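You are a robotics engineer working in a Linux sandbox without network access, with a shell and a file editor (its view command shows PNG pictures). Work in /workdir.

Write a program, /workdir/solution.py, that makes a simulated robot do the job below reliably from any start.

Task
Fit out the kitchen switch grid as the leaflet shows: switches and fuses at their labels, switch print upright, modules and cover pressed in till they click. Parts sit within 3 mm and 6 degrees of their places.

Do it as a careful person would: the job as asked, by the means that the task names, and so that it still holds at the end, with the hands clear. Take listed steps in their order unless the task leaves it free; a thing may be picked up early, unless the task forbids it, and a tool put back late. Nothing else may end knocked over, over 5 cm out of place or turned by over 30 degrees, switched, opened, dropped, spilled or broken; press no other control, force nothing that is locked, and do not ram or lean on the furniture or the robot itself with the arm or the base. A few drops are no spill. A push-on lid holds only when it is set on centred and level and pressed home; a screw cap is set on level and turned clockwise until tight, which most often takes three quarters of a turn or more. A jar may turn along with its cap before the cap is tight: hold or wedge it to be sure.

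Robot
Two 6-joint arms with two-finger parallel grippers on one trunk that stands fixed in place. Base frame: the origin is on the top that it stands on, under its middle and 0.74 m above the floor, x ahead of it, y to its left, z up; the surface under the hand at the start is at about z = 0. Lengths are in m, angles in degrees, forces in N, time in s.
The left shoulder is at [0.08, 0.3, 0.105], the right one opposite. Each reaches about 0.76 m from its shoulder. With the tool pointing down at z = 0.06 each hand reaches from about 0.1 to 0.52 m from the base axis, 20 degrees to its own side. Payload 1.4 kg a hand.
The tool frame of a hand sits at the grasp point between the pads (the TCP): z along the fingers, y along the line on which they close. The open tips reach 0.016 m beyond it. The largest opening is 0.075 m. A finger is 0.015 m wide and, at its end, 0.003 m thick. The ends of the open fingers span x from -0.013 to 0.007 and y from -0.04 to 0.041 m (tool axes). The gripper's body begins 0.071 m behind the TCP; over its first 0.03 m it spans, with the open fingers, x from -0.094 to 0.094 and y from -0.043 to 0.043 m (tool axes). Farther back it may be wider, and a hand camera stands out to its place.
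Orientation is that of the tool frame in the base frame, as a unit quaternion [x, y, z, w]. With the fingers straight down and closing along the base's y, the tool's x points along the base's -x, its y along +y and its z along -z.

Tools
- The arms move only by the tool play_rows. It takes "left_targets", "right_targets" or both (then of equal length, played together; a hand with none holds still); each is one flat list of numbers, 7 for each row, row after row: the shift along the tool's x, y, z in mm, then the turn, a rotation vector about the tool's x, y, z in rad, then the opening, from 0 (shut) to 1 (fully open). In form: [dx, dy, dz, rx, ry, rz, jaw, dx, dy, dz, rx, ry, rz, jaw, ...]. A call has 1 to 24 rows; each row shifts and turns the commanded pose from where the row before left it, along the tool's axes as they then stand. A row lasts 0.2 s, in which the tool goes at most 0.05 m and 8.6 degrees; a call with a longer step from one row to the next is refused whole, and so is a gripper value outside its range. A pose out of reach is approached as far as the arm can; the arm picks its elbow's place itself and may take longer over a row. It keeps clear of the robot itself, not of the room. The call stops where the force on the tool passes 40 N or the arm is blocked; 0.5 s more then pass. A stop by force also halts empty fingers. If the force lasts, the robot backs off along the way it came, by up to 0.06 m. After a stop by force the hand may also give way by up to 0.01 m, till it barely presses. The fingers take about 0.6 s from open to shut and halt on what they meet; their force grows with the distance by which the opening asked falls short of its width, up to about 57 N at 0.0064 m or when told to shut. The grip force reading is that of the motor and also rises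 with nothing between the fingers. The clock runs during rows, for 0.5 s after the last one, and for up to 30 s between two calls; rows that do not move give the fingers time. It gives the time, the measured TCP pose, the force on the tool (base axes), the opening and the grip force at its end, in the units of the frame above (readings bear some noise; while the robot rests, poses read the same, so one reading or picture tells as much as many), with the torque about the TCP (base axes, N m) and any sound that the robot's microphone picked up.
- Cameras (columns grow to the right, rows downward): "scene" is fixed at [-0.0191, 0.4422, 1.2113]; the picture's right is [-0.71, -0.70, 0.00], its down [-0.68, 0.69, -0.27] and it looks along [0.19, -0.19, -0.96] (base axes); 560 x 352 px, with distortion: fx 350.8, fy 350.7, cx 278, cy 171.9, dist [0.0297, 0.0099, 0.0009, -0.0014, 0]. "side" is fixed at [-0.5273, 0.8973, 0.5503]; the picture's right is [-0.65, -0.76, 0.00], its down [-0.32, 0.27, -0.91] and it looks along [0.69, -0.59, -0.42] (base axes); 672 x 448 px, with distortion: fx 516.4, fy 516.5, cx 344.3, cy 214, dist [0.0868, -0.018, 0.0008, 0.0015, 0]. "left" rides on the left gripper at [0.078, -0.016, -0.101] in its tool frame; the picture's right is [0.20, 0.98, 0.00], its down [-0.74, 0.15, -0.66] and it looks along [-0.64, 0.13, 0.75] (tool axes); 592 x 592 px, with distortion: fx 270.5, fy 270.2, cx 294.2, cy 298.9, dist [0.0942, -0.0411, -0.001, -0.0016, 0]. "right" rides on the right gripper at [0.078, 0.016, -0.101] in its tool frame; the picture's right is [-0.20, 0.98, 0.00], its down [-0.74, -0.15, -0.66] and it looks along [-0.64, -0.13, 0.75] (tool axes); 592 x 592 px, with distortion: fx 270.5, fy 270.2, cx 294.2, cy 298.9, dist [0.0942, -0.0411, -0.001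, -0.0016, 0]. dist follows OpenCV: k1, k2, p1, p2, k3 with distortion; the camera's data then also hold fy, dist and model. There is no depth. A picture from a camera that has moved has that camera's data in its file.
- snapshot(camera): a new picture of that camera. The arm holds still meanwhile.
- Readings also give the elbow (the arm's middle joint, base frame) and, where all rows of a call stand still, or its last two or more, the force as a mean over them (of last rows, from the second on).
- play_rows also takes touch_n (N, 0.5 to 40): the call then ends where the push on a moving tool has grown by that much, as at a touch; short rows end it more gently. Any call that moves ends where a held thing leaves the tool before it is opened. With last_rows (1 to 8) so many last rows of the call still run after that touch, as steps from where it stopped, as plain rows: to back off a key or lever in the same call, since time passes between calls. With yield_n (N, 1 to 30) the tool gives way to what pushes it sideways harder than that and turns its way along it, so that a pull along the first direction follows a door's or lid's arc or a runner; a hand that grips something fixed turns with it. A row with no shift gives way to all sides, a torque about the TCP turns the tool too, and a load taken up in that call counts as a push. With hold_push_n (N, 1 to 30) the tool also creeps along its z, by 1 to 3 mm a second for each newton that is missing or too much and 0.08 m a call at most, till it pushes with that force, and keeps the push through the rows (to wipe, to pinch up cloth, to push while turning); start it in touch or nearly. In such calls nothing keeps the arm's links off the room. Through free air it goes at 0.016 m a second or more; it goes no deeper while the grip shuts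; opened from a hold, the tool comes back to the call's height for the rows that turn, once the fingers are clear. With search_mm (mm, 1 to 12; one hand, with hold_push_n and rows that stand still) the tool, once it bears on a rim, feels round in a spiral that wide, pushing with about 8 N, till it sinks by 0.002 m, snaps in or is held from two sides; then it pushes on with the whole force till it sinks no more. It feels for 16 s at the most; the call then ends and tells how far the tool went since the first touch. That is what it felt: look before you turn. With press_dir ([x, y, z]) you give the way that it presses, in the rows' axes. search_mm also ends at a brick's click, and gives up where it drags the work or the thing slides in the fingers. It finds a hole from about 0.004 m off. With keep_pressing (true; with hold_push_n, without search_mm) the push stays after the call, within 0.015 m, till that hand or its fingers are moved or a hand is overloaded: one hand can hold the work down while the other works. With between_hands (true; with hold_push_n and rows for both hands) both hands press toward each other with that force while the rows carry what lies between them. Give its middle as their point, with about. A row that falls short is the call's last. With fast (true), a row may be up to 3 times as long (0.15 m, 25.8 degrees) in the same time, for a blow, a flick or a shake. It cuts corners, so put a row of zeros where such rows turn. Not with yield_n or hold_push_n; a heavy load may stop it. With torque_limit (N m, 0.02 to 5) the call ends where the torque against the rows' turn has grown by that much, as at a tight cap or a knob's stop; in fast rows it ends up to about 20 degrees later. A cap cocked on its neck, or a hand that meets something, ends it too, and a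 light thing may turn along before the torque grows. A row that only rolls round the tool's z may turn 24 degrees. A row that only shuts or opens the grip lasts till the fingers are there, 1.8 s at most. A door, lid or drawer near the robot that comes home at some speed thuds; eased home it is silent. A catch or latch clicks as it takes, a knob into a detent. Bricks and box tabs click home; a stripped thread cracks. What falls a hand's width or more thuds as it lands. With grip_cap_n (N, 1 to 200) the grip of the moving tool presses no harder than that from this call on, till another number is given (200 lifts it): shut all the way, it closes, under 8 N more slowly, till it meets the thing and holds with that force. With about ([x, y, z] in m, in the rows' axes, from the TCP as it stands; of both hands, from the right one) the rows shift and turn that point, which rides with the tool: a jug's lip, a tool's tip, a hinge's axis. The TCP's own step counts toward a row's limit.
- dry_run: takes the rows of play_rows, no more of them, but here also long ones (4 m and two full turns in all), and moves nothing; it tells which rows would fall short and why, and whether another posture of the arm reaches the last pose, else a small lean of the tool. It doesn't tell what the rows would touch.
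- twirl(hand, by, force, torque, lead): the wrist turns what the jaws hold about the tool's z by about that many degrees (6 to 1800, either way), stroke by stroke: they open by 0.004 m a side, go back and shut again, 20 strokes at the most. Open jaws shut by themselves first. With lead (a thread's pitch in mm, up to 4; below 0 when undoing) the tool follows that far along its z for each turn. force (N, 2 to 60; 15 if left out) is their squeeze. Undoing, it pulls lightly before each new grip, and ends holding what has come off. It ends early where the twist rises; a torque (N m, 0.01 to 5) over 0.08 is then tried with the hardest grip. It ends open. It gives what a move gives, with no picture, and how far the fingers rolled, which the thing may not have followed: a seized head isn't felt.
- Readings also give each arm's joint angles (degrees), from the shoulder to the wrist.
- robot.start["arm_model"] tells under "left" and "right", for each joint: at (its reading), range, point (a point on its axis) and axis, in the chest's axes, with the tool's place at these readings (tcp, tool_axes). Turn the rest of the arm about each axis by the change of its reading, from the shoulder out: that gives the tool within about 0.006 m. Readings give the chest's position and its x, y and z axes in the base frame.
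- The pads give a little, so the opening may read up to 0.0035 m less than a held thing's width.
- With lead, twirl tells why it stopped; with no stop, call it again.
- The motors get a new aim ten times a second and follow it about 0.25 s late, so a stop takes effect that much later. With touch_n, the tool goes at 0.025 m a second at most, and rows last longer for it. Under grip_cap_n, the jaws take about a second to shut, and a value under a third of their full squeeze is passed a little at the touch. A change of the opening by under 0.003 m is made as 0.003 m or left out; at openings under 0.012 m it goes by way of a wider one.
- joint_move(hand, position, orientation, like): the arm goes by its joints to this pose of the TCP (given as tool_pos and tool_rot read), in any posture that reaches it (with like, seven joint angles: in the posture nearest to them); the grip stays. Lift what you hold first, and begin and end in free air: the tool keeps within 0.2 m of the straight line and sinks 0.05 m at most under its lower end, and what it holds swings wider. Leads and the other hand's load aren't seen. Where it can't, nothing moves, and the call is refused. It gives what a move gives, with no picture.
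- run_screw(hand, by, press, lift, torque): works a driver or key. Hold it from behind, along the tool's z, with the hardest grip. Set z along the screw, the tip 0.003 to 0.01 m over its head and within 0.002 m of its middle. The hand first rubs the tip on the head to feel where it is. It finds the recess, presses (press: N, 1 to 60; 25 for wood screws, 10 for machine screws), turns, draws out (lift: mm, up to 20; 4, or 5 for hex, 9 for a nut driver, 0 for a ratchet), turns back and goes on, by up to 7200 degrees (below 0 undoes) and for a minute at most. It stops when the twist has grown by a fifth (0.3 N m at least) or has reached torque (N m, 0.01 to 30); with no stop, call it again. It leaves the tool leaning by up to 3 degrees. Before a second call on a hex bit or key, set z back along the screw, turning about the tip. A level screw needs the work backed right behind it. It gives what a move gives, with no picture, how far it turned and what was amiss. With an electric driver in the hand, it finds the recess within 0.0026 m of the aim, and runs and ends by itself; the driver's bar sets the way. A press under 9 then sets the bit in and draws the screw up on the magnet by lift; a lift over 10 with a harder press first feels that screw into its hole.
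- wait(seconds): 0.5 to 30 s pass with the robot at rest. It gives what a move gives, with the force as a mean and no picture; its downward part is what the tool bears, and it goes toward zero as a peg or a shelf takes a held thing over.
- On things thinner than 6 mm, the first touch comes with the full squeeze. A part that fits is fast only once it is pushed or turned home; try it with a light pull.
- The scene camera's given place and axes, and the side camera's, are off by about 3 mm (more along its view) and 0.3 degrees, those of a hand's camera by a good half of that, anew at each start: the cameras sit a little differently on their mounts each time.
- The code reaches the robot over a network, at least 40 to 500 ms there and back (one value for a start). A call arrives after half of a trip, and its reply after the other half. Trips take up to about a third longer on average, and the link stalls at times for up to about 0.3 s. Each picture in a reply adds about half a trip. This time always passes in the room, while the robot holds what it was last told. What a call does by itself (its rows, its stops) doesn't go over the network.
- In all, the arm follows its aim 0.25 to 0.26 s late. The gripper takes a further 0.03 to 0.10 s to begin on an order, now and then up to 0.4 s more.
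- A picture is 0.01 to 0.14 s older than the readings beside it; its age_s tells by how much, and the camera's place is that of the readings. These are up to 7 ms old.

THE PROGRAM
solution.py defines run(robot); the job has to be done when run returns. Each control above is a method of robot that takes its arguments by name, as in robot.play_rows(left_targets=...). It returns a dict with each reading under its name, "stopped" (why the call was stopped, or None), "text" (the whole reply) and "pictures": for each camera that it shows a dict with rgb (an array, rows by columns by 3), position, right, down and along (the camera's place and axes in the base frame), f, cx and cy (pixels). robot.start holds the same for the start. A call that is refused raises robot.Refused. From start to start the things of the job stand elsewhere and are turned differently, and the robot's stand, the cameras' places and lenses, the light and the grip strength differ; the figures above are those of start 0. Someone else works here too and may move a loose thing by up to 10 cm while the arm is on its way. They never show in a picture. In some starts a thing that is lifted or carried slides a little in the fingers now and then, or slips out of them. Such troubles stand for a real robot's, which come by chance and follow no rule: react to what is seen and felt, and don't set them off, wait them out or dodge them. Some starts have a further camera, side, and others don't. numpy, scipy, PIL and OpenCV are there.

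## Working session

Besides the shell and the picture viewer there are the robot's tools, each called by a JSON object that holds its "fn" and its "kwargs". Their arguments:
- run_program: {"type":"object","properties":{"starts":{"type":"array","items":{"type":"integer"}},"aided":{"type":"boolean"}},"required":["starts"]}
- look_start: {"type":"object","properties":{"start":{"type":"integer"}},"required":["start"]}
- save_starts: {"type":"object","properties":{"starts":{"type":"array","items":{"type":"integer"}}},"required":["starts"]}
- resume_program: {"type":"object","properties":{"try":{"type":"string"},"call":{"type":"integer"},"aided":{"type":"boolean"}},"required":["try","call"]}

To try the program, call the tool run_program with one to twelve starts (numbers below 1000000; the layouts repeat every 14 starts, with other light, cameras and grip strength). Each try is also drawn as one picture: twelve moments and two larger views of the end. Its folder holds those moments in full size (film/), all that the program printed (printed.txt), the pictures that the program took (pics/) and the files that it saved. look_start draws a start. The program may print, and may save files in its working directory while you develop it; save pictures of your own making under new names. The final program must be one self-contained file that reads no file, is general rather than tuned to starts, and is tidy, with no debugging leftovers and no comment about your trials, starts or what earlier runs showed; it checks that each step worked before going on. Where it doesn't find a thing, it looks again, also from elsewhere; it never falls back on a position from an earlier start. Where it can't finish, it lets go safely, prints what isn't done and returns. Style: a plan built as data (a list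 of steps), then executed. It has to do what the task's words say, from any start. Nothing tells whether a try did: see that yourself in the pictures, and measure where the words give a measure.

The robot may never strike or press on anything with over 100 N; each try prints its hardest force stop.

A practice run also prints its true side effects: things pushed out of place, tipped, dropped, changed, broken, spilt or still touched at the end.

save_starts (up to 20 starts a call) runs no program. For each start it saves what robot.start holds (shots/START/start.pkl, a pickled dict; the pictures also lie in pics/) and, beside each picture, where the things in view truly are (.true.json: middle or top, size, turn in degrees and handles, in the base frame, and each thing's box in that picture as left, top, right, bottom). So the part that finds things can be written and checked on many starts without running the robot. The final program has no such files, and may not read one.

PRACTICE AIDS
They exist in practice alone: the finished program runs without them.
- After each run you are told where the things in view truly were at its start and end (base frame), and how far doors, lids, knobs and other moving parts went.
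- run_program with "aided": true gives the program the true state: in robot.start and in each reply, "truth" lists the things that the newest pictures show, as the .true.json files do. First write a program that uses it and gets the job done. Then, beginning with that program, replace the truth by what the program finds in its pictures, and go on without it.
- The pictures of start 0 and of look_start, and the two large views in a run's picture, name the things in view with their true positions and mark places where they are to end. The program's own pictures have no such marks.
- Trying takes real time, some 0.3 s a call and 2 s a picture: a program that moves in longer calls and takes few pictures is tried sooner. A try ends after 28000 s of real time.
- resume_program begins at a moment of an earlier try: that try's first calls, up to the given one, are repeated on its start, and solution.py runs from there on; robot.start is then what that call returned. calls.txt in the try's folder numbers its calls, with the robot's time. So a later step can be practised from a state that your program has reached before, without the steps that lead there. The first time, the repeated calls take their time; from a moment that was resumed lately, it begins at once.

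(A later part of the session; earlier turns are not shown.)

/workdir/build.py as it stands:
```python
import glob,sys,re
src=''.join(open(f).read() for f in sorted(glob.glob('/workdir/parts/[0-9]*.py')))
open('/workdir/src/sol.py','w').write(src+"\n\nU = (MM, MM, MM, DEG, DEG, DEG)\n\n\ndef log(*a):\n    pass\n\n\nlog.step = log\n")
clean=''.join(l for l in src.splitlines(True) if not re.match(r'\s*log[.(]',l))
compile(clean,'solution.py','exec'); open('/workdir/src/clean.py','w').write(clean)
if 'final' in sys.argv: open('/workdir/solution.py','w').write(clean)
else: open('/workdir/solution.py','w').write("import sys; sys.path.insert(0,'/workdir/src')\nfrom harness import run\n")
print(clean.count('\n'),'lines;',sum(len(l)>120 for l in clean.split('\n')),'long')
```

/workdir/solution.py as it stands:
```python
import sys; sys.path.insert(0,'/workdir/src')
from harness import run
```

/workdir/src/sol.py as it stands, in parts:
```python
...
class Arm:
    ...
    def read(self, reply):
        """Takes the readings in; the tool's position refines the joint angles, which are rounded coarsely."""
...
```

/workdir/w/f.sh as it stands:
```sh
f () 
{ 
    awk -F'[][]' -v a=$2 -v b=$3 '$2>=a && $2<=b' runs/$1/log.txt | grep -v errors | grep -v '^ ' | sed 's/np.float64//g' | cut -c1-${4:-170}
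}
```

```bash
cd /workdir && source w/f.sh && f 037_start122 900 1300 | grep -v 'measure\|drift\|miss \|sighted' | head -90
```

```text
[908] === step 17 t 0 real 2841 MB 222 fit the fridge's 5 A fuse carrier
[913]   second 913 0.5438 3.6616 [  0.13 -13.36  -3.43  -0.    -0.68  -0.61] [ 0.21 -0.71  0.67]
[913] 5 A fuse carrier [ 0.14 -0.08  0.01] 16.6067 None [ 0.21 -0.71  0.67]
[947] relay 3.1878 ('left', 50, 0.016, array([0.2 , 0.54, 0.  ]), array([0., 0., 1.]))
[953] pick 0.0051 4.5197
[956] opening 0.0152 [ 0.2 -1.4  3.7] [ 0.42 -0.    1.07 -0.    0.03 -0.  ]
[957] gauge 0.5 [ 0.41  0.1  -0.15  0.33  0.09  0.33] 0.0152
[959] gauge 0.61 [ 3.28 -0.31 -4.83  0.13  0.36  0.03] 0.0152
[965] set down [ 1.56 -3.68  2.87 -1.18 -0.16  0.07] [-0.4 -2.2  8.2]
[974]   second 974 0.6283 1.2545 [-0.6   0.76  0.07 -0.   -0.    0.07] [-0.  0.  1.]
[974] 5 A fuse carrier [0.2  0.55 0.  ] -43.6075 ('left', (3.5804521099080944e-05), 0) [-0.  0.  1.]
[979] pick 0.0017 0.5074
[983] opening 0.03 [ 0.2 -2.1  2.1] [0.18 0.   0.02 0.   0.01 0.  ]
[984] gauge 0.76 [-0.25  0.19 -0.68 -0.12 -0.05  0.01] 0.03
[988] === step 18 t 2120.1 real 3244 MB 429 fit the washer's 13 A fuse carrier
[994]   second 994 0.5026 8.366 [ 1.1  21.97  9.72 48.   -0.18 -0.4 ] [-0.26  0.7   0.67]
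[994] 13 A fuse carrier [ 0.19 -0.08  0.02] -159.7773 None [-0.26  0.7   0.67]
[1008] relay 2.1156 ('left', -40, 0.016, array([0.26, 0.1 , 0.  ]), array([0., 0., 1.]))
[1013] pick 0.0031 3.0393
[1017] opening 0.0149 [ 0.8 -0.4  2.4] [-0.37  0.   -0.73 -0.    0.01  0.  ]
[1018] gauge 0.67 [ 0.28 -0.09  1.68 -0.11 -0.01  0.01] 0.0149
[1020] gauge 0.74 [-1.61  0.22  2.21 -0.11 -3.42  0.06] 0.0149
[1026] set down [ 0.39 -0.75 -0.22 -0.47 -0.16 -0.27] [-0.4 -1.3  3.9]
[1035]   second 1035 0.6473 1.807 [-1.01 -0.17  0.97 -0.    0.    0.42] [ 0. -0.  1.]
[1035] 13 A fuse carrier [0.26 0.1  0.  ] 134.838 ('left', (3.580452110796273e-05), 0) [ 0. -0.  1.]
[1039] pick 0.0015 0.4541
[1043] opening 0.03 [ 0.6 -0.8  1.8] [-0.59  0.   -0.26 -0.   -0.11  0.  ]
[1044] gauge 0.75 [ 0.01  0.2  -0.43 -0.06  0.   -0.06] 0.03
[1065]     [-0.11  0.61  9.24  0.24 -0.04  0.69] [0.4 0.1 0.2] 12
[1066]     [-0.15  0.66  0.45  0.04 -0.02  0.9 ] [0.1 0.1 3. ] 12
[1067]     press 10 [231.44 236.51  75.61] [-3.3  0.3 11.6] 0
[1068]     [-0.21  0.61  0.22  0.    0.01  0.77] [-0.5 -0.8  3.6] 0
[1071] lies 0.73 [-0.01  0.11  1.16 -0.06  0.28  0.25]
[1071] === step 17 t 2303.1 real 3598 MB 429 fit the fridge's 5 A fuse carrier
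[1083]   second 1083 0.6114 1.8294 [-0.78  0.43  0.47 -0.   -0.   -0.64] [-0.  0.  1.]
[1083] 5 A fuse carrier [0.2  0.54 0.  ] -42.2251 ('left', (3.580452110263366e-05), 0) [-0.  0.  1.]
[1087] pick 0.0023 0.4362
[1091] opening 0.03 [2.  0.3 2.2] [ 0.63  0.   -0.94 -0.    0.04 -0.  ]
[1092] gauge 0.75 [-0.43  0.14 -0.62 -0.08 -0.07 -0.01] 0.03
[1109]     [ 0.16  0.05  7.71 -0.    0.03  0.13] [-0.1  0.3  0.3] 12
[1110]     [ 0.17 -0.24 -0.64 -0.08  0.03  0.22] [0.1 0.3 2.7] 12
[1111]     press 10 [230.35 263.22  73.95] [-1.9  0.3 12. ] 0
[1112]     [ 0.43 -0.09 -0.77  0.04 -0.04  0.23] [-1.2  0.9  1.5] 0
[1115] lies 0.75 [-0.03 -0.18 -0.03  0.54  0.17  0.01]
[1115] === step 19 t 2425.5 real 3847 MB 444 lay the locking frame on
[1120]   second 1120 0.6888 15.6552 [-0.13 -0.02 -0.11 -0.    0.    0.08] [0. 0. 1.]
[1120] locking frame [0.42 0.62 0.02] -85.6171 ('left', (4.76887149405045), 20) [0. 0. 1.]
[1123] pick 0.0043 0.5978
[1126] opening 0.0314 [2.4 3.3 0.9] [ 0.49 -0.    0.84  0.   -0.1   0.  ]
[1127] gauge 0.64 [-0.21  0.02 -0.13  0.11  0.1   0.25] 0.0314
[1142] lies 0.71 [ 1.05  0.1  -0.27  0.26 -0.29 -0.25]
[1147] touch [-0.55  0.91 -1.98  0.15  0.11 -0.04] [-0.1  0.2  5.1] None
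[1148]     press 10 [263.23 308.92  68.52] [ 0.1  0.  13. ] 0
[1149]     press 15 [263.26 308.91  68.28] [-0.3 -0.3 18.7] 0
[1152] lies 0.71 [ 0.91  0.14 -0.25  0.26 -0.33 -0.27]
[1152] === step 20 t 2523.6 real 4093 MB 444 press the cover on
[1156]   second 1156 0.7279 15.8916 [ 0.67  0.52  1.27  0.   -0.    0.05] [-0.  0.  1.]
[1156] cover [0.43 0.03 0.02] -86.0439 ('left', (2.4326217996853288), 10) [-0.  0.  1.]
[1160] pick 0.0006 0.4054
[1164] opening 0.0314 [0.  0.3 2.1] [ 0.34 -0.    0.11  0.   -0.01 -0.  ]
[1165] gauge 0.76 [ 1.02  0.05  0.79  0.07  0.17 -0.02] 0.0314
[1184] lies 0.83 [ 0.24  0.35  1.1   0.59 -0.17  0.01]
[1190] touch [-0.6   0.85 -0.58  0.06  0.18  0.1 ] [-0.2  0.1  0.4] None
[1191]     press 10 [264.03 304.92  74.37] [ 0.2 -0.4 10.8] 0
[1192]     press 15 [263.97 304.95  73.81] [ 1.  -0.7 15.6] 0
[1193]     press 20 [263.87 305.2   73.02] [-0.2 -0.2 18.8] 0
[1194]     press 25 [262.39 305.26  69.93] [-1.2 -0.5 22.6] 1
[1197] lies 0.81 [ 0.45 -0.27 -0.4   0.28 -0.47 -0.11]
[1199] end t 2610.5 real 4271 cpu 305
```

View /workdir/runs/037_start122/film.png

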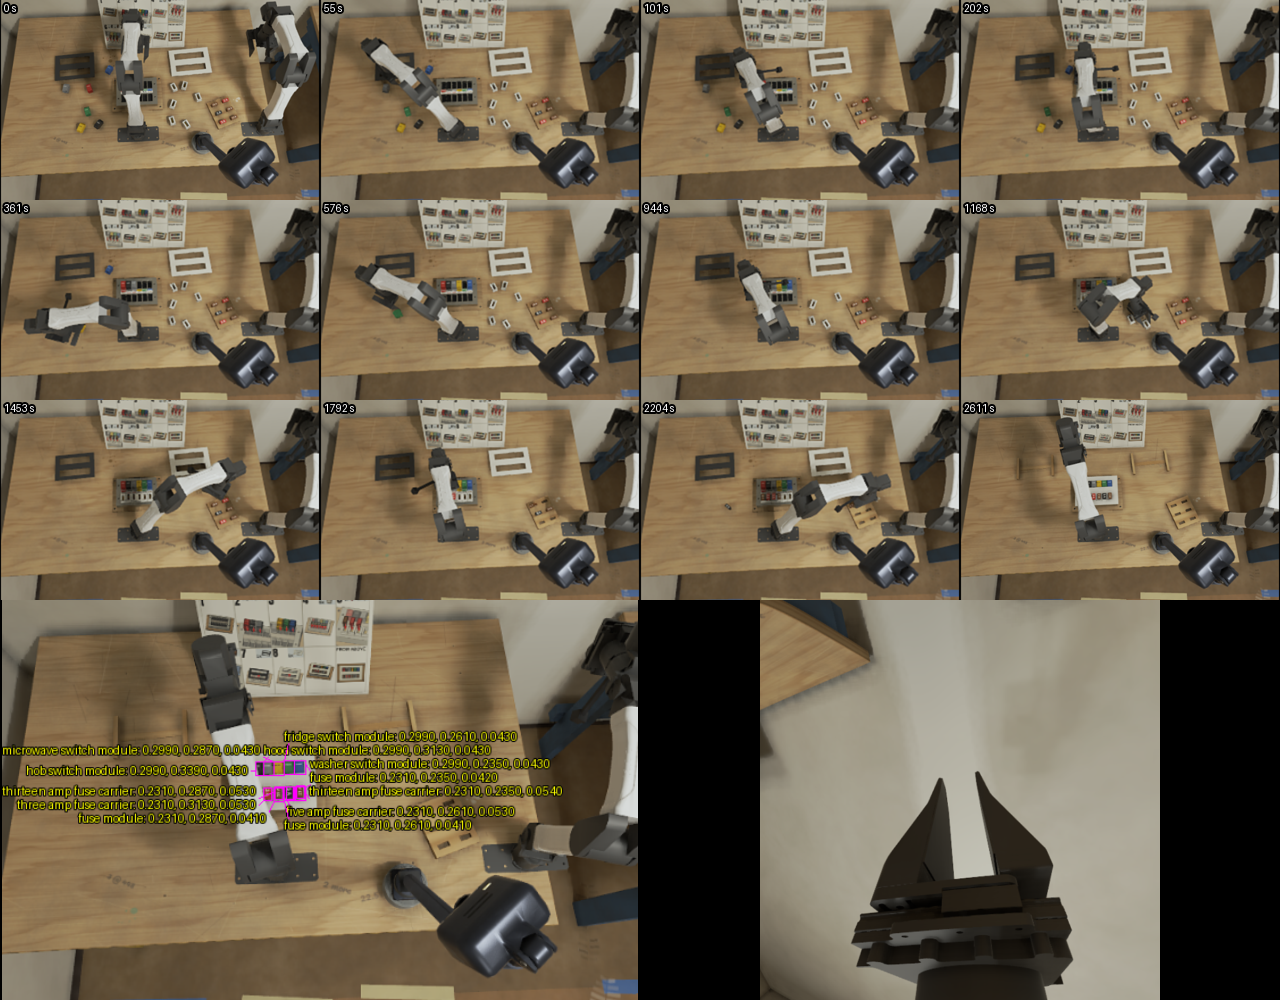

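```bash
cd /workdir && echo '{}' > cfg.json && cat parts/10* parts/50*
```

```text
"""Fits out the kitchen switch grid as its leaflet shows.

Parts are found by colour and measured by fitting edge models to the hand cameras' pictures. The same
fits calibrate the arms. Lengths are in m, except the drawings of the things, which are in mm.
"""
import itertools
from collections import Counter, defaultdict, namedtuple
from contextlib import suppress
from functools import cached_property, lru_cache, partial

import cv2
import numpy as np
from scipy.spatial import ConvexHull
from scipy.spatial.transform import Rotation

MM = 1e-3
DEG = np.pi / 180


class Trouble(Exception):
    """A step did not go as intended."""


# ---------------------------------------------------------------- geometry

def skew(v):
    return np.array([[0, -v[2], v[1]], [v[2], 0, -v[0]], [-v[1], v[0], 0.0]])


def rot(v):
    return cv2.Rodrigues(np.asarray(v, float))[0]


def rotvec(R):
    return Rotation.from_matrix(R).as_rotvec()


def pose(R=None, p=(0, 0, 0)):
    T = np.eye(4)
    T[:3, 3] = p
    if R is not None:
        T[:3, :3] = R
    return T


def shift(x=0, y=0, z=0):
    return pose(p=(x, y, z))


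def turn(x=0, y=0, z=0):
    return pose(rot((x, y, z)))


def inv(T):
    return pose(T[:3, :3].T, -T[:3, :3].T @ T[:3, 3])


def move(T, points):
    return np.asarray(points, float) @ T[:3, :3].T + T[:3, 3]


def twist(x):
    return pose(rot(x[3:]), x[:3])


def untwist(T):
    return np.r_[T[:3, 3], rotvec(T[:3, :3])]


def adjoint(T):
    R = T[:3, :3]
    return np.block([[R, skew(T[:3, 3]) @ R], [np.zeros((3, 3)), R]])


def spread(*sigma):
    """Covariance of a pose from three deviations in mm and three in degrees."""
    return np.diag(np.r_[np.array(sigma[:3]) * MM, np.array(sigma[3:]) * DEG] ** 2)


def carried(cov, T):
    """A pose covariance as seen from the frame in which its own frame stands at T."""
    return adjoint(T) @ cov @ adjoint(T).T


def level(cov, W):
    """A pose covariance along the base's axes, in the frame of a thing at W."""
    return carried(cov, pose(W[:3, :3].T))


def swing(a, b):
    """The least turn that takes one direction to another."""
    axis = np.cross(a, b)
    return turn(*axis / (np.linalg.norm(axis) + 1e-12) * np.arctan2(np.linalg.norm(axis), np.dot(a, b)))


def about(point, R):
    return shift(*point) @ R @ inv(shift(*point))


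def distance_across(a, b):
    return np.linalg.norm(np.subtract(a, b)[:2])


def yaw_of(T):
    return np.arctan2(T[1, 0], T[0, 0])


def apart(A, B):
    """Distance and angle between two poses."""
    x = untwist(inv(A) @ B)
    return np.linalg.norm(x[:3]), np.linalg.norm(x[3:])


# ---------------------------------------------------------------- an arm

AXES = np.array([(0, 0, 1), (0, 1, 0), (0, 1, 0), (0, 1, 0), (1, 0, 0), (0, 0, 1)], float)
SQUARE = np.array([0, 0, 90, 90, 90, 0]) * DEG    # readings with upper arm upright, forearm level, tool down
STIFFNESS = np.array([80, 80, 80, 10, 10, 10.0])  # of the joints, N m a radian
FRICTION = np.array([0.25, 0.45, 0.45, 0.3, 0.3, 0.3]) * DEG
PLAY = np.array([0.15, 0, 0, 0, 0.05, 0.04]) * DEG  # of the joints that no weight holds to one side
WIDEST = 0.075
FINGERTIPS = np.array(ring(6, 40, 16)) * MM
GRIPPER_BALLS = np.array([(0, 0, -6, 23), (-36, 0, -50, 83), (86, 0, -82, 25)]) * MM    # as the robot guards itself
GRIPPER_BODY = np.vstack([lattice((-78, -43, -8), np.linspace(-88, 88, 9), -62), lattice(-86, (-35, 0, 35), -150),
                          lattice(-95, (-43, 0, 43), (-62, -100)), lattice((60, 98), (-36, 0, 36), (-85, -125))]) * MM


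def chain(axes, points, angles):
    """The motions of an arm's base and links when its joints are turned by these angles."""
    frames = [np.eye(4)]
    for axis, point, angle in zip(axes, points, angles):
        R = rot(axis * angle)
        frames.append(frames[-1] @ pose(R, point - R @ point))
    return frames


class Linkage:
    """An arm's geometry. Its angles q count from the square posture, about AXES."""

    def __init__(self, start, hand):
        model = start["arm_model"][hand]
        chest = pose(np.array(start["chest axes"]).T, start["chest position"])
        self.used = [k for k, axis in enumerate(model["axis"]) if any(axis)]
        axes = np.array(model["axis"])[self.used] @ chest[:3, :3].T
        axes /= np.linalg.norm(axes, axis=1, keepdims=True)
        points = move(chest, np.array(model["point"])[self.used])
        frames = chain(axes, points, SQUARE - np.array(model["at"])[self.used] * DEG)
        self.points = np.array([move(T, p) for T, p in zip(frames, points)])
        self.signs = np.sign([T[:3, :3] @ a @ b for T, a, b in zip(frames, axes, AXES)])
        self.home = pose(np.diag([-1, 1, -1]), move(frames[-1] @ chest, model["tcp"]))
        self.low, self.high = np.sort(self.signs * (np.array(model["range"])[self.used].T * DEG - SQUARE), axis=0)
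        self.base = self.points[0] * (1, 1, 0)
        (self.low if self.base[1] > 0 else self.high)[0] = -np.sign(self.base[1]) * 92 * DEG    # short of the column
        self.wrist = np.array([self.points[5, 0], self.base[1], self.points[4, 2]])

    def angles(self, readings):
        return self.signs * (np.array(readings)[self.used] * DEG - SQUARE)

    def frames(self, q):
        return chain(AXES, self.points, q)

    def forward(self, q):
        return self.frames(q)[-1] @ self.home

    def screws(self, q):
        """The twist of the tool, about the base frame's origin, for a turn of each joint."""
        return np.array([adjoint(T) @ np.r_[skew(p) @ a, a] for T, p, a in zip(self.frames(q), self.points, AXES)]).T

    def torques(self, q, point, force):
        return np.r_[force, skew(point) @ force] @ self.screws(q)

    def weight(self, q):
        """Roughly what gravity loads each joint with."""
        frames, p = self.frames(q), self.points
        masses = ((0, p[0]), (1.2, (p[1] + p[2]) / 2), (1.0, (p[2] + p[3]) / 2), (0.45, p[4]), (0.4, p[5]),
                  (0.7, move(self.home, (0.005, 0, -0.1))))
        loads = np.array([9.81 * m * np.r_[0, 0, -1, -y, x, 0]
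                          for m, (x, y, _) in ((m, move(T, at)) for T, (m, at) in zip(frames[1:], masses))])
        return (np.cumsum(loads[::-1], 0)[::-1] * self.screws(q).T).sum(1)

    def inverse(self, T):
        """The angles, elbow up, for a pose of the tool; None beyond its reach."""
        motion = T @ inv(self.home)
        x, y, z = move(motion, self.wrist) - self.base
        yaw = np.arctan2(y, x)
        R = rot((0, 0, -yaw)) @ motion[:3, :3]
        pitch, side, roll = np.arctan2(R[0, 2], R[2, 2]), -np.arcsin(R[1, 2]), np.arctan2(R[1, 0], R[1, 1])
        shoulder, elbow, knuckle, wrist = ((p - self.base) @ (1, 0, 1j) for p in (*self.points[1:4], self.wrist))
        upper, fore = elbow - shoulder, knuckle - elbow
        span = np.hypot(x, y) + 1j * z - (wrist - knuckle) * np.exp(-1j * pitch) - shoulder
        cosine = (abs(span) ** 2 - abs(upper) ** 2 - abs(fore) ** 2) / (2 * abs(upper * fore))
        if abs(cosine) > 0.985:
            return None
        bend = np.arccos(cosine) - np.angle(upper / fore)
        lift = np.angle((upper + fore * np.exp(-1j * bend)) / span)
        return np.array([yaw, lift, bend, pitch - lift - bend, side, roll])

    def rods(self, q):
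        """The arm as rods: both ends and a radius each."""
        frames = self.frames(q)
        shoulder, elbow, knuckle = (move(frames[k], self.points[k]) for k in (1, 2, 3))
        tool = frames[-1] @ self.home
        return [(self.base, shoulder, 0.045), (shoulder, elbow, 0.04), (elbow, knuckle, 0.04),
                (knuckle, move(tool, (-0.044, 0, -0.1)), 0.05)]


class Arm:
    """Moves an arm whose soft joints trail their aim and truly stand somewhat off their readings."""

    def __init__(self, robot, hand):
        self.robot, self.hand = robot, hand
        self.links = Linkage(robot.start, hand)
        self.errors = np.zeros(24)    # six each: joints' offsets, their sag a N m, the base's and the tool's pose
        self.lag = np.array([-FRICTION, FRICTION])
        self.jaw, self.clicks = 1.0, 0
        self.adrift, self.busy, self.calibrated = True, True, False
        self.outline = FINGERTIPS     # with the corners of what it holds, in the tool's frame
        self.parked = np.array([0.25 * np.sign(self.links.base[1]), -0.25, 0.1, -0.9, 0, 0])
        self.q = self.links.angles(robot.start[hand + "_joint angles"])
        self.read(robot.start)
        self.barred = []              # readings that the robot would not take
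        self.aim, self.goal, self.slack = self.motors, self.q, np.zeros(6)
        self.camera_as_read = inv(self.links.forward(self.motors)) @ camera_pose(robot.start["pictures"][hand])
        self.camera = self.camera_as_read

    def read(self, reply):
        """Takes the readings in; the tool's position refines the joint angles, which are rounded coarsely."""
        q = self.links.angles(reply[self.hand + "_joint angles"])
        place, screws = self.links.forward(q)[:3, 3], self.links.screws(q)
        J = screws[:3] - skew(place) @ screws[3:]
        self.take_up(q + J.T @ np.linalg.solve(J @ J.T + 0.01 * np.eye(3), reply[self.hand + "_tool_pos"] - place))
        self.opening = reply[self.hand + "_opening"]
        self.force = np.array(reply[self.hand + "_contact_force"])

    def take_up(self, motors):
        self.motors, self.q = motors, np.clip(self.q, motors - PLAY, motors + PLAY)

    def error_terms(self, q):
        """The twist of the tool, about the base frame's origin, that each of the errors makes."""
        screws = self.links.screws(q)
        sag = screws * self.links.weight(q)
        return np.hstack([screws, sag, adjoint(shift(*self.links.base)), adjoint(self.tool(q))])

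    def faults(self, q):
        """What the errors add to the joints' angles, before the arm and after it."""
        offsets, sag, base, tool = self.errors.reshape(4, 6)
        foot = shift(*self.links.base)
        return offsets + sag * self.links.weight(q), foot @ twist(base) @ inv(foot), twist(tool)

    def tool(self, q=None):
        """Where the tool truly is at these readings."""
        q = self.q if q is None else q
        angles, before, after = self.faults(q)
        return before @ self.links.forward(q + angles) @ after

    def solve(self, T):
        """The readings at which the tool truly is at T; None beyond its reach."""
        _, before, after = self.faults(self.q)
        q = self.links.inverse(inv(before) @ T @ inv(after))
        return None if q is None else q - self.faults(q - self.errors[:6])[0]

    def snap(self):
        picture = self.robot.snapshot(camera=self.hand)["pictures"][self.hand]
        q = self.links.inverse(camera_pose(picture) @ inv(self.camera_as_read))
        self.take_up(self.motors if q is None else q)
        view = View(picture, self.tool() @ self.camera, draw_fingers(self.opening).placed(inv(self.camera)))
        view.q = self.q
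        return view

    def rows(self, path):
        poses = [self.links.forward(q) for q in path]
        return [np.r_[untwist(inv(a) @ b) / (MM, MM, MM, 1, 1, 1), self.jaw] for a, b in zip(poses, poses[1:])]

    def targets(self, rows):
        return {self.hand + "_targets": np.ravel(rows).tolist()}

    def accepts(self, way, stops):
        """Whether the robot would go along a way and then to each of these readings."""
        way = way[::-1][::len(way) // (24 - len(stops)) + 1][::-1]
        rows = self.rows([self.aim] + way + stops)
        return "fall short" not in self.robot.dry_run(**self.targets(rows))["text"]

    def play(self, aims):
        """Sends the joints' aims as rows, as finely cut as rows must be."""
        rows, last = [], self.aim
        for aim in aims:
            distance, angle = apart(self.links.forward(last), self.links.forward(aim))
            count = int(max(distance / 0.035, angle / (6.5 * DEG), np.abs(aim - last).max() / (7 * DEG))) + 1
            rows += self.rows(np.linspace(last, aim, count + 1))
            last = aim
        for first in range(0, len(rows), 24):
            reply = self.robot.play_rows(**self.targets(rows[first:first + 24]))
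            self.read(reply)
            self.clicks += any(sound in str(reply.get("heard")) for sound in ("snap", "click"))
            if reply["stopped"] or "out of reach" in reply["text"]:
                if not reply["stopped"]:
                    self.barred.append(last)
                self.aim, self.goal, self.slack, self.adrift = self.motors, self.q, np.zeros(6), True
                raise Trouble(reply["stopped"] or "the arm fell short")
        self.aim = last

    def follow(self, path, push=None):
        """Goes through these readings, leading each joint by its friction; push adds torques to each step."""
        aims = []
        for q, torque in zip(path, np.zeros(len(path)) if push is None else push):
            self.slack = np.clip(self.slack + 3 * (q - self.goal), *self.lag)
            self.goal = q
            aims.append(np.clip(q + self.slack + torque / STIFFNESS, self.links.low, self.links.high))
        self.play(aims)

    def take_stock(self):
        """After a move in free air: learns how far each joint trailed, and goes on from where it is."""
        trailed = np.clip(self.aim - self.q, -4 * FRICTION, 4 * FRICTION)
        self.lag += 0.6 * (trailed - self.lag) * (self.lag == self.slack)
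        self.lag = self.lag.mean(0) + np.outer((-0.5, 0.5), np.maximum(self.lag[1] - self.lag[0], FRICTION))
        self.goal, self.slack = self.q, trailed

    def line(self, T, step=0.012):
        """Readings along the straight way from the present goal to T."""
        start = self.tool(self.goal)
        distance, angle = apart(start, T)
        way, count = untwist(inv(start) @ T), int(max(distance / step, angle / 0.1)) + 1
        path = [self.solve(start @ twist(way * s)) for s in np.linspace(0, 1, count + 1)[1:]]
        if any(q is None for q in path):
            raise Trouble("the way leads out of reach")
        return path

    def glide(self, T, step=0.012):
        path = self.line(T, step)
        self.follow(path + path[-1:])
        self.take_stock()

    def settle(self, T, point, within):
        """Creeps up to T until the given point of the tool is level with its place to within so much."""
        for _ in range(7):
            miss = move(self.tool(), point) - move(T, point)
            if np.linalg.norm(miss * (1, 1, 0.5)) < within and apart(self.tool(), T)[1] < 0.7 * DEG:
                return
            self.follow(self.line(T))
            self.take_stock()

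    def set_jaws(self, opening):
        self.jaw = float(np.clip(opening / WIDEST, 0, 1))
        self.play([self.aim])

    def anchor(self):
        """Gives the robot an outright aim again: its own creeps away from the sum of the rows, and a stop resets it."""
        T = self.links.forward(self.goal)
        try:
            self.read(self.robot.joint_move(hand=self.hand, position=T[:3, 3].tolist(),
                                            orientation=Rotation.from_matrix(T[:3, :3]).as_quat().tolist()))
        except self.robot.Refused:
            return
        self.aim, self.slack, self.adrift = self.goal, np.zeros(6), False
```

```bash
cd /workdir && python build.py && cat cfg.json && cat w/s.sh && df -h /workdir | tail -1 && du -sh runs
```

```text
2067 lines; 0 long
{}
#!/bin/bash
# summary of a run's tries
for d in /workdir/runs/$(printf %03d $1)_start${2:-*}; do echo "== $(basename $d): $(grep -E '=== step' $d/log.txt | awk '{printf "%s@%s ", $4, $1}' | tr -d '[]')"; grep -E "${PAT:-TROUBLE|REFUSED|Error|end t|PRACTICE}" $d/log.txt | cut -c1-130 | head -${3:-14}; done
/dev/vda        252G   21G   61G  26% /
20G	runs
```

{"fn": "run_program", "kwargs": {"starts": [130,131,132,133,134,135]}}

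```text
start 130: the program ran to its end; ended at 1283 s after 805 calls; force stops 0; side effects: none; picture: runs/038_start130/film.png
truly, at the start (base frame, m): thirteen amp fuse carrier middle [0.185, -0.646, 0.023], turned -147.0 degrees; three amp fuse carrier middle [0.114, -0.622, 0.023], turned -147.0 degrees; three amp fuse carrier middle [0.223, -0.621, 0.023], turned -147.0 degrees; thirteen amp fuse carrier middle [0.192, -0.572, 0.023], turned -147.0 degrees; five amp fuse carrier middle [0.153, -0.597, 0.023], turned -147.0 degrees; thirteen amp fuse carrier middle [0.146, -0.671, 0.023], turned -147.0 degrees; locking frame middle [0.407, 0.097, 0.018], turned -92.0 degrees; oven switch module middle [0.279, 0.056, 0.019], turned -93.0 degrees; hob switch module middle [0.12, -0.055, 0.019], turned -124.0 degrees; hood switch module middle [0.275, 0.124, 0.019], turned -89.0 degrees; microwave switch module middle [0.194, 0.115, 0.019], turned -74.0 degrees; fridge switch module middle [0.216, 0.0, 0.019], turned -72.0 degrees; washer switch module middle [0.407, -0.089, 0.019], turned -118.0 degrees; fuse module middle [0.143, -0.353, 0.017], turned -79.0 degrees; fuse module middle [0.107, -0.436, 0.017], turned -63.0 degrees; fuse module middle [0.085, -0.496, 0.017], turned -118.0 degrees
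truly, at the end (base frame, m): thirteen amp fuse carrier middle [0.231, -0.265, 0.053], turned 89.0 degrees; three amp fuse carrier middle [0.231, -0.187, 0.053], turned 90.0 degrees; three amp fuse carrier middle [0.231, -0.161, 0.053], turned 90.0 degrees; thirteen amp fuse carrier middle [0.231, -0.135, 0.053], turned 90.0 degrees; five amp fuse carrier middle [0.231, -0.239, 0.053], turned 90.0 degrees; thirteen amp fuse carrier middle [0.231, -0.213, 0.053], turned -91.0 degrees; locking frame middle [0.265, -0.2, 0.049], turned -90.0 degrees; oven switch module middle [0.299, -0.135, 0.043], turned -90.0 degrees; hob switch module middle [0.299, -0.161, 0.043], turned -90.0 degrees; hood switch module middle [0.299, -0.187, 0.043], turned -90.0 degrees; microwave switch module middle [0.299, -0.213, 0.044], turned -90.0 degrees; fridge switch module middle [0.299, -0.239, 0.043], turned -90.0 degrees; washer switch module middle [0.299, -0.265, 0.044], turned -90.0 degrees; fuse module middle [0.231, -0.135, 0.041], turned -90.0 degrees; fuse module middle [0.231, -0.239, 0.041], turned 90.0 degrees; fuse module middle [0.231, -0.265, 0.041], turned 90.0 degrees
Could not yet press the cover on: stopped in row 13 (right hand): the held thing left the tool; the commanded pose is now the measured one
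The grid is fitted out.

start 131: the program ran to its end; ended at 1414 s after 810 calls; force stops 0; side effects: none; picture: runs/038_start131/film.png
truly, at the start (base frame, m): thirteen amp fuse carrier middle [0.169, -0.147, 0.023], turned 159.0 degrees; three amp fuse carrier middle [0.147, -0.076, 0.023], turned 159.0 degrees; three amp fuse carrier middle [0.212, -0.164, 0.023], turned 159.0 degrees; thirteen amp fuse carrier middle [0.233, -0.11, 0.023], turned 159.0 degrees; five amp fuse carrier middle [0.19, -0.093, 0.023], turned 159.0 degrees; thirteen amp fuse carrier middle [0.126, -0.13, 0.023], turned 159.0 degrees; locking frame middle [0.417, 0.592, 0.018], turned -90.0 degrees; oven switch module middle [0.27, 0.532, 0.019], turned -93.0 degrees; hob switch module middle [0.134, 0.482, 0.019], turned -65.0 degrees; hood switch module middle [0.271, 0.596, 0.019], turned -115.0 degrees; microwave switch module middle [0.181, 0.607, 0.019], turned -108.0 degrees; fridge switch module middle [0.166, 0.548, 0.019], turned -128.0 degrees; washer switch module middle [0.289, 0.47, 0.019], turned -103.0 degrees; fuse module middle [0.156, 0.123, 0.017], turned -97.0 degrees; fuse module middle [0.07, 0.092, 0.017], turned -94.0 degrees; fuse module middle [0.148, 0.001, 0.017], turned -107.0 degrees
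truly, at the end (base frame, m): thirteen amp fuse carrier middle [0.231, 0.287, 0.053], turned -91.0 degrees; three amp fuse carrier middle [0.231, 0.339, 0.053], turned 90.0 degrees; three amp fuse carrier middle [0.231, 0.313, 0.053], turned -89.0 degrees; thirteen amp fuse carrier middle [0.231, 0.235, 0.053], turned 91.0 degrees; five amp fuse carrier middle [0.231, 0.261, 0.053], turned 90.0 degrees; thirteen amp fuse carrier middle [0.231, 0.365, 0.053], turned -89.0 degrees; locking frame middle [0.265, 0.3, 0.049], turned -90.0 degrees; oven switch module middle [0.299, 0.365, 0.043], turned -90.0 degrees; hob switch module middle [0.299, 0.339, 0.043], turned -90.0 degrees; hood switch module middle [0.299, 0.313, 0.043], turned -90.0 degrees; microwave switch module middle [0.299, 0.287, 0.044], turned -90.0 degrees; fridge switch module middle [0.299, 0.261, 0.043], turned -90.0 degrees; washer switch module middle [0.299, 0.235, 0.043], turned -90.0 degrees; fuse module middle [0.231, 0.339, 0.041], turned -90.0 degrees; fuse module middle [0.231, 0.365, 0.041], turned -90.0 degrees; fuse module middle [0.231, 0.261, 0.041], turned -90.0 degrees
Could not yet fit the hob switch: the hob switch is no longer where it was
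Could not yet lay the locking frame on: stopped in row 3 (left hand): the held thing left the tool; the commanded pose is now the measured one
The grid is fitted out.

start 132: the program ran to its end; ended at 1158 s after 752 calls; force stops 0; side effects: none; picture: runs/038_start132/film.png
truly, at the start (base frame, m): thirteen amp fuse carrier middle [0.201, -0.642, 0.023], turned -175.0 degrees; three amp fuse carrier middle [0.15, -0.589, 0.023], turned -175.0 degrees; three amp fuse carrier middle [0.246, -0.638, 0.023], turned -175.0 degrees; thirteen amp fuse carrier middle [0.241, -0.58, 0.023], turned -175.0 degrees; five amp fuse carrier middle [0.195, -0.584, 0.023], turned -175.0 degrees; thirteen amp fuse carrier middle [0.155, -0.646, 0.023], turned -175.0 degrees; locking frame middle [0.425, 0.053, 0.018], turned -87.0 degrees; oven switch module middle [0.302, 0.054, 0.019], turned -92.0 degrees; hob switch module middle [0.123, -0.085, 0.019], turned -114.0 degrees; hood switch module middle [0.258, 0.158, 0.019], turned -79.0 degrees; microwave switch module middle [0.19, 0.096, 0.019], turned -87.0 degrees; fridge switch module middle [0.121, 0.062, 0.019], turned -68.0 degrees; washer switch module middle [0.288, -0.008, 0.019], turned -120.0 degrees; fuse module middle [0.149, -0.356, 0.017], turned -111.0 degrees; fuse module middle [0.138, -0.434, 0.017], turned -96.0 degrees; fuse module middle [0.134, -0.492, 0.017], turned -99.0 degrees
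truly, at the end (base frame, m): thirteen amp fuse carrier middle [0.231, -0.265, 0.053], turned 90.0 degrees; three amp fuse carrier middle [0.231, -0.187, 0.053], turned 90.0 degrees; three amp fuse carrier middle [0.231, -0.161, 0.053], turned -90.0 degrees; thirteen amp fuse carrier middle [0.231, -0.135, 0.053], turned -90.0 degrees; five amp fuse carrier middle [0.231, -0.239, 0.053], turned 90.0 degrees; thirteen amp fuse carrier middle [0.231, -0.213, 0.053], turned -90.0 degrees; locking frame middle [0.266, -0.199, 0.049], turned -90.0 degrees; oven switch module middle [0.299, -0.135, 0.043], turned -90.0 degrees; hob switch module middle [0.299, -0.161, 0.043], turned -90.0 degrees; hood switch module middle [0.299, -0.187, 0.043], turned -90.0 degrees; microwave switch module middle [0.299, -0.213, 0.043], turned -90.0 degrees; fridge switch module middle [0.299, -0.239, 0.043], turned -90.0 degrees; washer switch module middle [0.299, -0.265, 0.043], turned -90.0 degrees; fuse module middle [0.231, -0.135, 0.041], turned -90.0 degrees; fuse module middle [0.231, -0.239, 0.041], turned -90.0 degrees; fuse module middle [0.231, -0.213, 0.041], turned 90.0 degrees
The grid is fitted out.

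start 133: the program ran to its end; ended at 1402 s after 989 calls; force stops 0; side effects: none; picture: runs/038_start133/film.png
truly, at the start (base frame, m): thirteen amp fuse carrier middle [0.218, -0.159, 0.023], turned 176.0 degrees; three amp fuse carrier middle [0.176, -0.098, 0.023], turned 176.0 degrees; three amp fuse carrier middle [0.264, -0.162, 0.023], turned 176.0 degrees; thirteen amp fuse carrier middle [0.267, -0.104, 0.023], turned 176.0 degrees; five amp fuse carrier middle [0.222, -0.101, 0.023], turned 176.0 degrees; thirteen amp fuse carrier middle [0.172, -0.156, 0.023], turned 176.0 degrees; locking frame middle [0.434, 0.518, 0.018], turned -89.0 degrees; oven switch module middle [0.302, 0.555, 0.019], turned -83.0 degrees; hob switch module middle [0.135, 0.487, 0.019], turned -76.0 degrees; hood switch module middle [0.3, 0.653, 0.019], turned -99.0 degrees; microwave switch module middle [0.231, 0.604, 0.019], turned -94.0 degrees; fridge switch module middle [0.217, 0.505, 0.019], turned -78.0 degrees; washer switch module middle [0.296, 0.478, 0.019], turned -111.0 degrees; fuse module middle [0.129, 0.199, 0.017], turned -90.0 degrees; fuse module middle [0.071, 0.082, 0.017], turned -88.0 degrees; fuse module middle [0.16, 0.072, 0.017], turned -128.0 degrees
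truly, at the end (base frame, m): thirteen amp fuse carrier middle [0.231, 0.235, 0.053], turned 90.0 degrees; three amp fuse carrier middle [0.231, 0.313, 0.053], turned -89.0 degrees; three amp fuse carrier middle [0.231, 0.339, 0.053], turned 90.0 degrees; thirteen amp fuse carrier middle [0.231, 0.365, 0.053], turned -91.0 degrees; five amp fuse carrier middle [0.231, 0.261, 0.053], turned 91.0 degrees; thirteen amp fuse carrier middle [0.231, 0.287, 0.054], turned 90.0 degrees; locking frame middle [0.265, 0.3, 0.049], turned -90.0 degrees; oven switch module middle [0.299, 0.365, 0.043], turned -90.0 degrees; hob switch module middle [0.299, 0.339, 0.043], turned -90.0 degrees; hood switch module middle [0.299, 0.313, 0.043], turned -90.0 degrees; microwave switch module middle [0.299, 0.287, 0.043], turned -90.0 degrees; fridge switch module middle [0.299, 0.261, 0.043], turned -89.0 degrees; washer switch module middle [0.299, 0.235, 0.043], turned -90.0 degrees; fuse module middle [0.231, 0.365, 0.041], turned 90.0 degrees; fuse module middle [0.231, 0.339, 0.041], turned -90.0 degrees; fuse module middle [0.231, 0.235, 0.041], turned -90.0 degrees
The grid is fitted out.

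start 134: the program ran to its end; ended at 1366 s after 761 calls; force stops 0; side effects: none; picture: runs/038_start134/film.png
truly, at the start (base frame, m): thirteen amp fuse carrier middle [0.242, -0.665, 0.023], turned -178.0 degrees; three amp fuse carrier middle [0.194, -0.609, 0.023], turned -178.0 degrees; three amp fuse carrier middle [0.288, -0.663, 0.023], turned -178.0 degrees; thirteen amp fuse carrier middle [0.286, -0.605, 0.023], turned -178.0 degrees; five amp fuse carrier middle [0.24, -0.607, 0.023], turned -178.0 degrees; thirteen amp fuse carrier middle [0.196, -0.667, 0.023], turned -178.0 degrees; locking frame middle [0.486, 0.081, 0.018], turned -77.0 degrees; oven switch module middle [0.305, 0.044, 0.019], turned -72.0 degrees; hob switch module middle [0.161, -0.044, 0.019], turned -65.0 degrees; hood switch module middle [0.273, 0.131, 0.019], turned -100.0 degrees; microwave switch module middle [0.092, -0.024, 0.019], turned -40.0 degrees; fridge switch module middle [0.147, 0.047, 0.019], turned -85.0 degrees; washer switch module middle [0.295, -0.021, 0.019], turned -78.0 degrees; fuse module middle [0.144, -0.388, 0.017], turned -74.0 degrees; fuse module middle [0.124, -0.461, 0.017], turned -86.0 degrees; fuse module middle [0.185, -0.537, 0.017], turned -98.0 degrees
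truly, at the end (base frame, m): thirteen amp fuse carrier middle [0.231, -0.265, 0.053], turned -90.0 degrees; three amp fuse carrier middle [0.231, -0.187, 0.053], turned -90.0 degrees; three amp fuse carrier middle [0.231, -0.161, 0.053], turned -90.0 degrees; thirteen amp fuse carrier middle [0.231, -0.135, 0.053], turned -90.0 degrees; five amp fuse carrier middle [0.231, -0.239, 0.053], turned 90.0 degrees; thirteen amp fuse carrier middle [0.231, -0.213, 0.053], turned -90.0 degrees; locking frame middle [0.266, -0.2, 0.049], turned 90.0 degrees; oven switch module middle [0.299, -0.135, 0.043], turned -90.0 degrees; hob switch module middle [0.299, -0.161, 0.043], turned -90.0 degrees; hood switch module middle [0.299, -0.187, 0.043], turned -90.0 degrees; microwave switch module middle [0.299, -0.213, 0.043], turned -89.0 degrees; fridge switch module middle [0.299, -0.239, 0.043], turned -90.0 degrees; washer switch module middle [0.299, -0.265, 0.043], turned -90.0 degrees; fuse module middle [0.231, -0.161, 0.041], turned 90.0 degrees; fuse module middle [0.231, -0.187, 0.041], turned 90.0 degrees; fuse module middle [0.231, -0.239, 0.041], turned 90.0 degrees
The grid is fitted out.

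start 135: the program ran to its end; ended at 1864 s after 946 calls; force stops 0; side effects: none; picture: runs/038_start135/film.png
truly, at the start (base frame, m): thirteen amp fuse carrier middle [0.244, -0.275, 0.023], turned 175.0 degrees; three amp fuse carrier middle [0.203, -0.213, 0.023], turned 175.0 degrees; three amp fuse carrier middle [0.289, -0.279, 0.023], turned 175.0 degrees; thirteen amp fuse carrier middle [0.295, -0.222, 0.023], turned 175.0 degrees; five amp fuse carrier middle [0.249, -0.217, 0.023], turned 175.0 degrees; thirteen amp fuse carrier middle [0.198, -0.271, 0.023], turned 175.0 degrees; locking frame middle [0.427, 0.422, 0.018], turned -83.0 degrees; oven switch module middle [0.292, 0.45, 0.019], turned -87.0 degrees; hob switch module middle [0.213, 0.384, 0.019], turned -67.0 degrees; hood switch module middle [0.28, 0.523, 0.019], turned -102.0 degrees; microwave switch module middle [0.159, 0.53, 0.019], turned -92.0 degrees; fridge switch module middle [0.143, 0.419, 0.019], turned -86.0 degrees; washer switch module middle [0.281, 0.365, 0.019], turned -70.0 degrees; fuse module middle [0.128, 0.115, 0.017], turned -99.0 degrees; fuse module middle [0.148, 0.009, 0.017], turned -58.0 degrees; fuse module middle [0.201, -0.111, 0.017], turned -101.0 degrees
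truly, at the end (base frame, m): thirteen amp fuse carrier middle [0.231, 0.135, 0.053], turned 90.0 degrees; three amp fuse carrier middle [0.231, 0.213, 0.053], turned -90.0 degrees; three amp fuse carrier middle [0.231, 0.239, 0.053], turned 90.0 degrees; thirteen amp fuse carrier middle [0.231, 0.265, 0.053], turned 90.0 degrees; five amp fuse carrier middle [0.231, 0.161, 0.053], turned -90.0 degrees; thirteen amp fuse carrier middle [0.231, 0.187, 0.053], turned 90.0 degrees; locking frame middle [0.265, 0.2, 0.049], turned -90.0 degrees; oven switch module middle [0.299, 0.265, 0.043], turned -90.0 degrees; hob switch module middle [0.299, 0.239, 0.043], turned -90.0 degrees; hood switch module middle [0.299, 0.213, 0.044], turned -90.0 degrees; microwave switch module middle [0.299, 0.187, 0.043], turned -89.0 degrees; fridge switch module middle [0.299, 0.161, 0.043], turned -90.0 degrees; washer switch module middle [0.299, 0.135, 0.044], turned -90.0 degrees; fuse module middle [0.231, 0.135, 0.041], turned -89.0 degrees; fuse module middle [0.231, 0.161, 0.041], turned -90.0 degrees; fuse module middle [0.231, 0.213, 0.041], turned -90.0 degrees
Could not yet fit the hood switch: the hood switch is no longer where it was
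The grid is fitted out.
```

```bash
cd /workdir && for d in runs/038_*; do echo $d $(grep 'lies' $d/log.txt | tail -1) "|" $(grep 'press ' $d/log.txt | tail -1 | cut -c1-90); done; ls runs/038_start130/film; ls runs/038_start130/pics | tail -4
cat > w/ends.py <<'E'
import sys,glob,cv2,numpy as np
ims=[]
for run in sys.argv[1:]:
  for d in sorted(glob.glob(f'/workdir/runs/{int(run):03d}_start*')):
    f=sorted([f for f in glob.glob(d+'/pics/*.png') if 'scene' not in f and '/000_' not in f],key=lambda f:int(f.split('/')[-1].split('_')[0]))[-1]
    im=cv2.imread(f)[::-1,::-1]; im=cv2.resize(im[150:592,75:517],(440,440),interpolation=cv2.INTER_AREA).copy()
    cv2.putText(im,d.split('/')[-1],(3,16),0,.6,(0,255,255),1); ims.append(im)
ims+=[ims[0]*0]*(-len(ims)%3)
cv2.imwrite('/workdir/w/a.png',np.vstack([np.hstack(ims[k:k+3]) for k in range(0,len(ims),3)]))
E
python w/ends.py 38
```

```text
runs/038_start130 [804] lies 0.83 [-0.15 -0.37 -0.23 0.28 0.1 0.01] | [801] press 30 [ 258.78 -194.76 68.02] [ 0.9 0.4 24.9] 1
runs/038_start131 [808] lies 0.81 [ 0.28 0.07 -0.22 0.86 -0.21 -0.31] | [805] press 35 [258.82 296.56 67.45] [ 0.2 -0.5 30.4] 1
runs/038_start132 [751] lies 0.81 [-0.16 -0.36 -0.43 0.23 -0.06 -0.17] | [748] press 25 [ 270.9 -196.28 71.13] [ 0.4 0.1 24.2] 1
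runs/038_start133 [987] lies 0.8 [ 0.47 -0.07 -0.52 0.38 -0.48 -0.04] | [984] press 30 [263.35 305.63 68.68] [-0.3 -0.1 26.7] 1
runs/038_start134 [760] lies 0.82 [-0.08 -0.16 -0.15 0.31 -0.08 0.14] | [757] press 25 [ 268.42 -200.32 70.08] [ 0.4 -0.2 24.9] 1
runs/038_start135 [944] lies 0.79 [ 0.44 -0.19 -0.41 0.48 -0.37 -0.08] | [941] press 20 [268.33 198.13 71.08] [-0.3 0.1 22. ] 1
00_0s.png
01_38s.png
02_88s.png
03_133s.png
04_196s.png
05_312s.png
06_433s.png
07_664s.png
08_781s.png
09_922s.png
10_1141s.png
11_1283s.png
849_right.json
849_right.png
863_right.json
863_right.png
```

View /workdir/w/a.png

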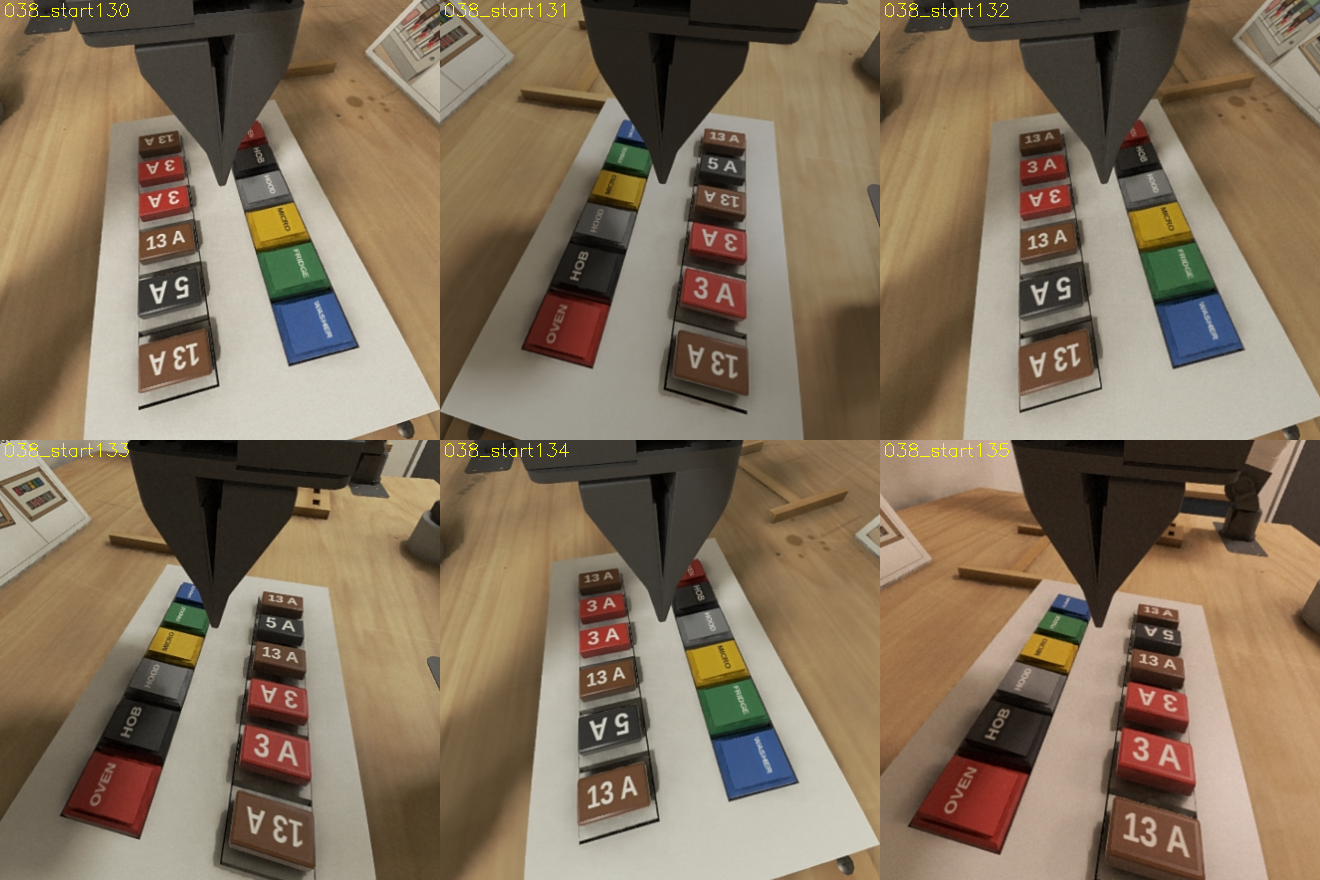

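```bash
cd /workdir && ls w/*.png | head -50; ls pics | head; grep -l -i leaflet w/*.py | head
```

```text
w/a.png
w/b.png
w/m0.png
w/m1.png
w/m2.png
```

```bash
cd /workdir && ls runs | head -30; ls runs/00[1-4]*/pics | head -60; cat start0/pics/000_scene.json | head -c 600; ls shots/0 shots/0/pics 2>/dev/null; python -c "
import json,glob
for f in glob.glob('shots/0/pics/*scene*.true.json'): print(open(f).read()[:1500])"
```

```text
002_start3
003_start0
004_start0
005_start0
006_start0
007_start0
008_start0
009_start0
010_start0
011_start0
011_start4
012_start4
013_start0
013_start4
014_start4
015_start0
015_start4
016_start0
017_start0
018_start0
019_start1
019_start12
019_start2
019_start3
020_start16
020_start17
020_start20
020_start26
021_start5
021_start8
000_scene.png
{"position": [-0.0191, 0.4422, 1.2113], "right": [-0.7133, -0.7009, 0.0], "down": [-0.6757, 0.6876, -0.2657], "along": [0.1862, -0.1895, -0.9641], "f": 350.8, "cx": 278.0, "cy": 171.9, "fy": 350.7, "dist": [0.0297, 0.0099, 0.0009, -0.0014, 0], "model": "radial", "age_s": 0.074}shots/0:
pics
start.pkl

shots/0/pics:
000_left.json
000_left.png
000_left.true.json
000_right.json
000_right.png
000_right.true.json
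000_scene.json
000_scene.png
000_scene.true.json
000_side.json
000_side.png
000_side.true.json
{"time_s": 0.0, "things": [{"name": "thirteen amp fuse carrier", "centre": [0.137, -0.158, 0.023], "size": [0.016, 0.031, 0.03], "yaw": 155.0, "tilt": 0, "foot_top_z": [0.008, 0.038], "box": [360, 113, 370, 121]}, {"name": "three amp fuse carrier", "centre": [0.12, -0.086, 0.023], "size": [0.016, 0.031, 0.03], "yaw": 155.0, "tilt": 0, "foot_top_z": [0.008, 0.038], "box": [351, 129, 361, 137]}, {"name": "three amp fuse carrier", "centre": [0.179, -0.178, 0.023], "size": [0.016, 0.031, 0.03], "yaw": 155.0, "tilt": 0, "foot_top_z": [0.008, 0.038], "box": [355, 102, 365, 110]}, {"name": "thirteen amp fuse carrier", "centre": [0.204, -0.125, 0.023], "size": [0.016, 0.031, 0.03], "yaw": 155.0, "tilt": 0, "foot_top_z": [0.008, 0.038], "box": [341, 107, 350, 115]}, {"name": "five amp fuse carrier", "centre": [0.162, -0.106, 0.023], "size": [0.016, 0.031, 0.03], "yaw": 155.0, "tilt": 0, "foot_top_z": [0.008, 0.038], "box": [346, 118, 355, 126]}, {"name": "thirteen amp fuse carrier", "centre": [0.096, -0.139, 0.023], "size": [0.016, 0.031, 0.03], "yaw": 155.0, "tilt": 0, "foot_top_z": [0.008, 0.038], "box": [365, 124, 376, 132]}, {"name": "locking frame", "centre": [0.435, 0.607, 0.018], "size": [0.2, 0.142, 0.004], "yaw": -96.0, "tilt": 0, "foot_top_z": [0.016, 0.02], "box": [115, 175, 187, 244]}, {"name": "oven switch module", "centre": [0.404, 0.425, 0.019], "size": [0.025, 0.046, 0.038], "yaw": -103.0, "tilt": 0, "foot_top_z": [0.0, 0.039], "box": [192, 171, 204, 185]}, {"name": "h
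```

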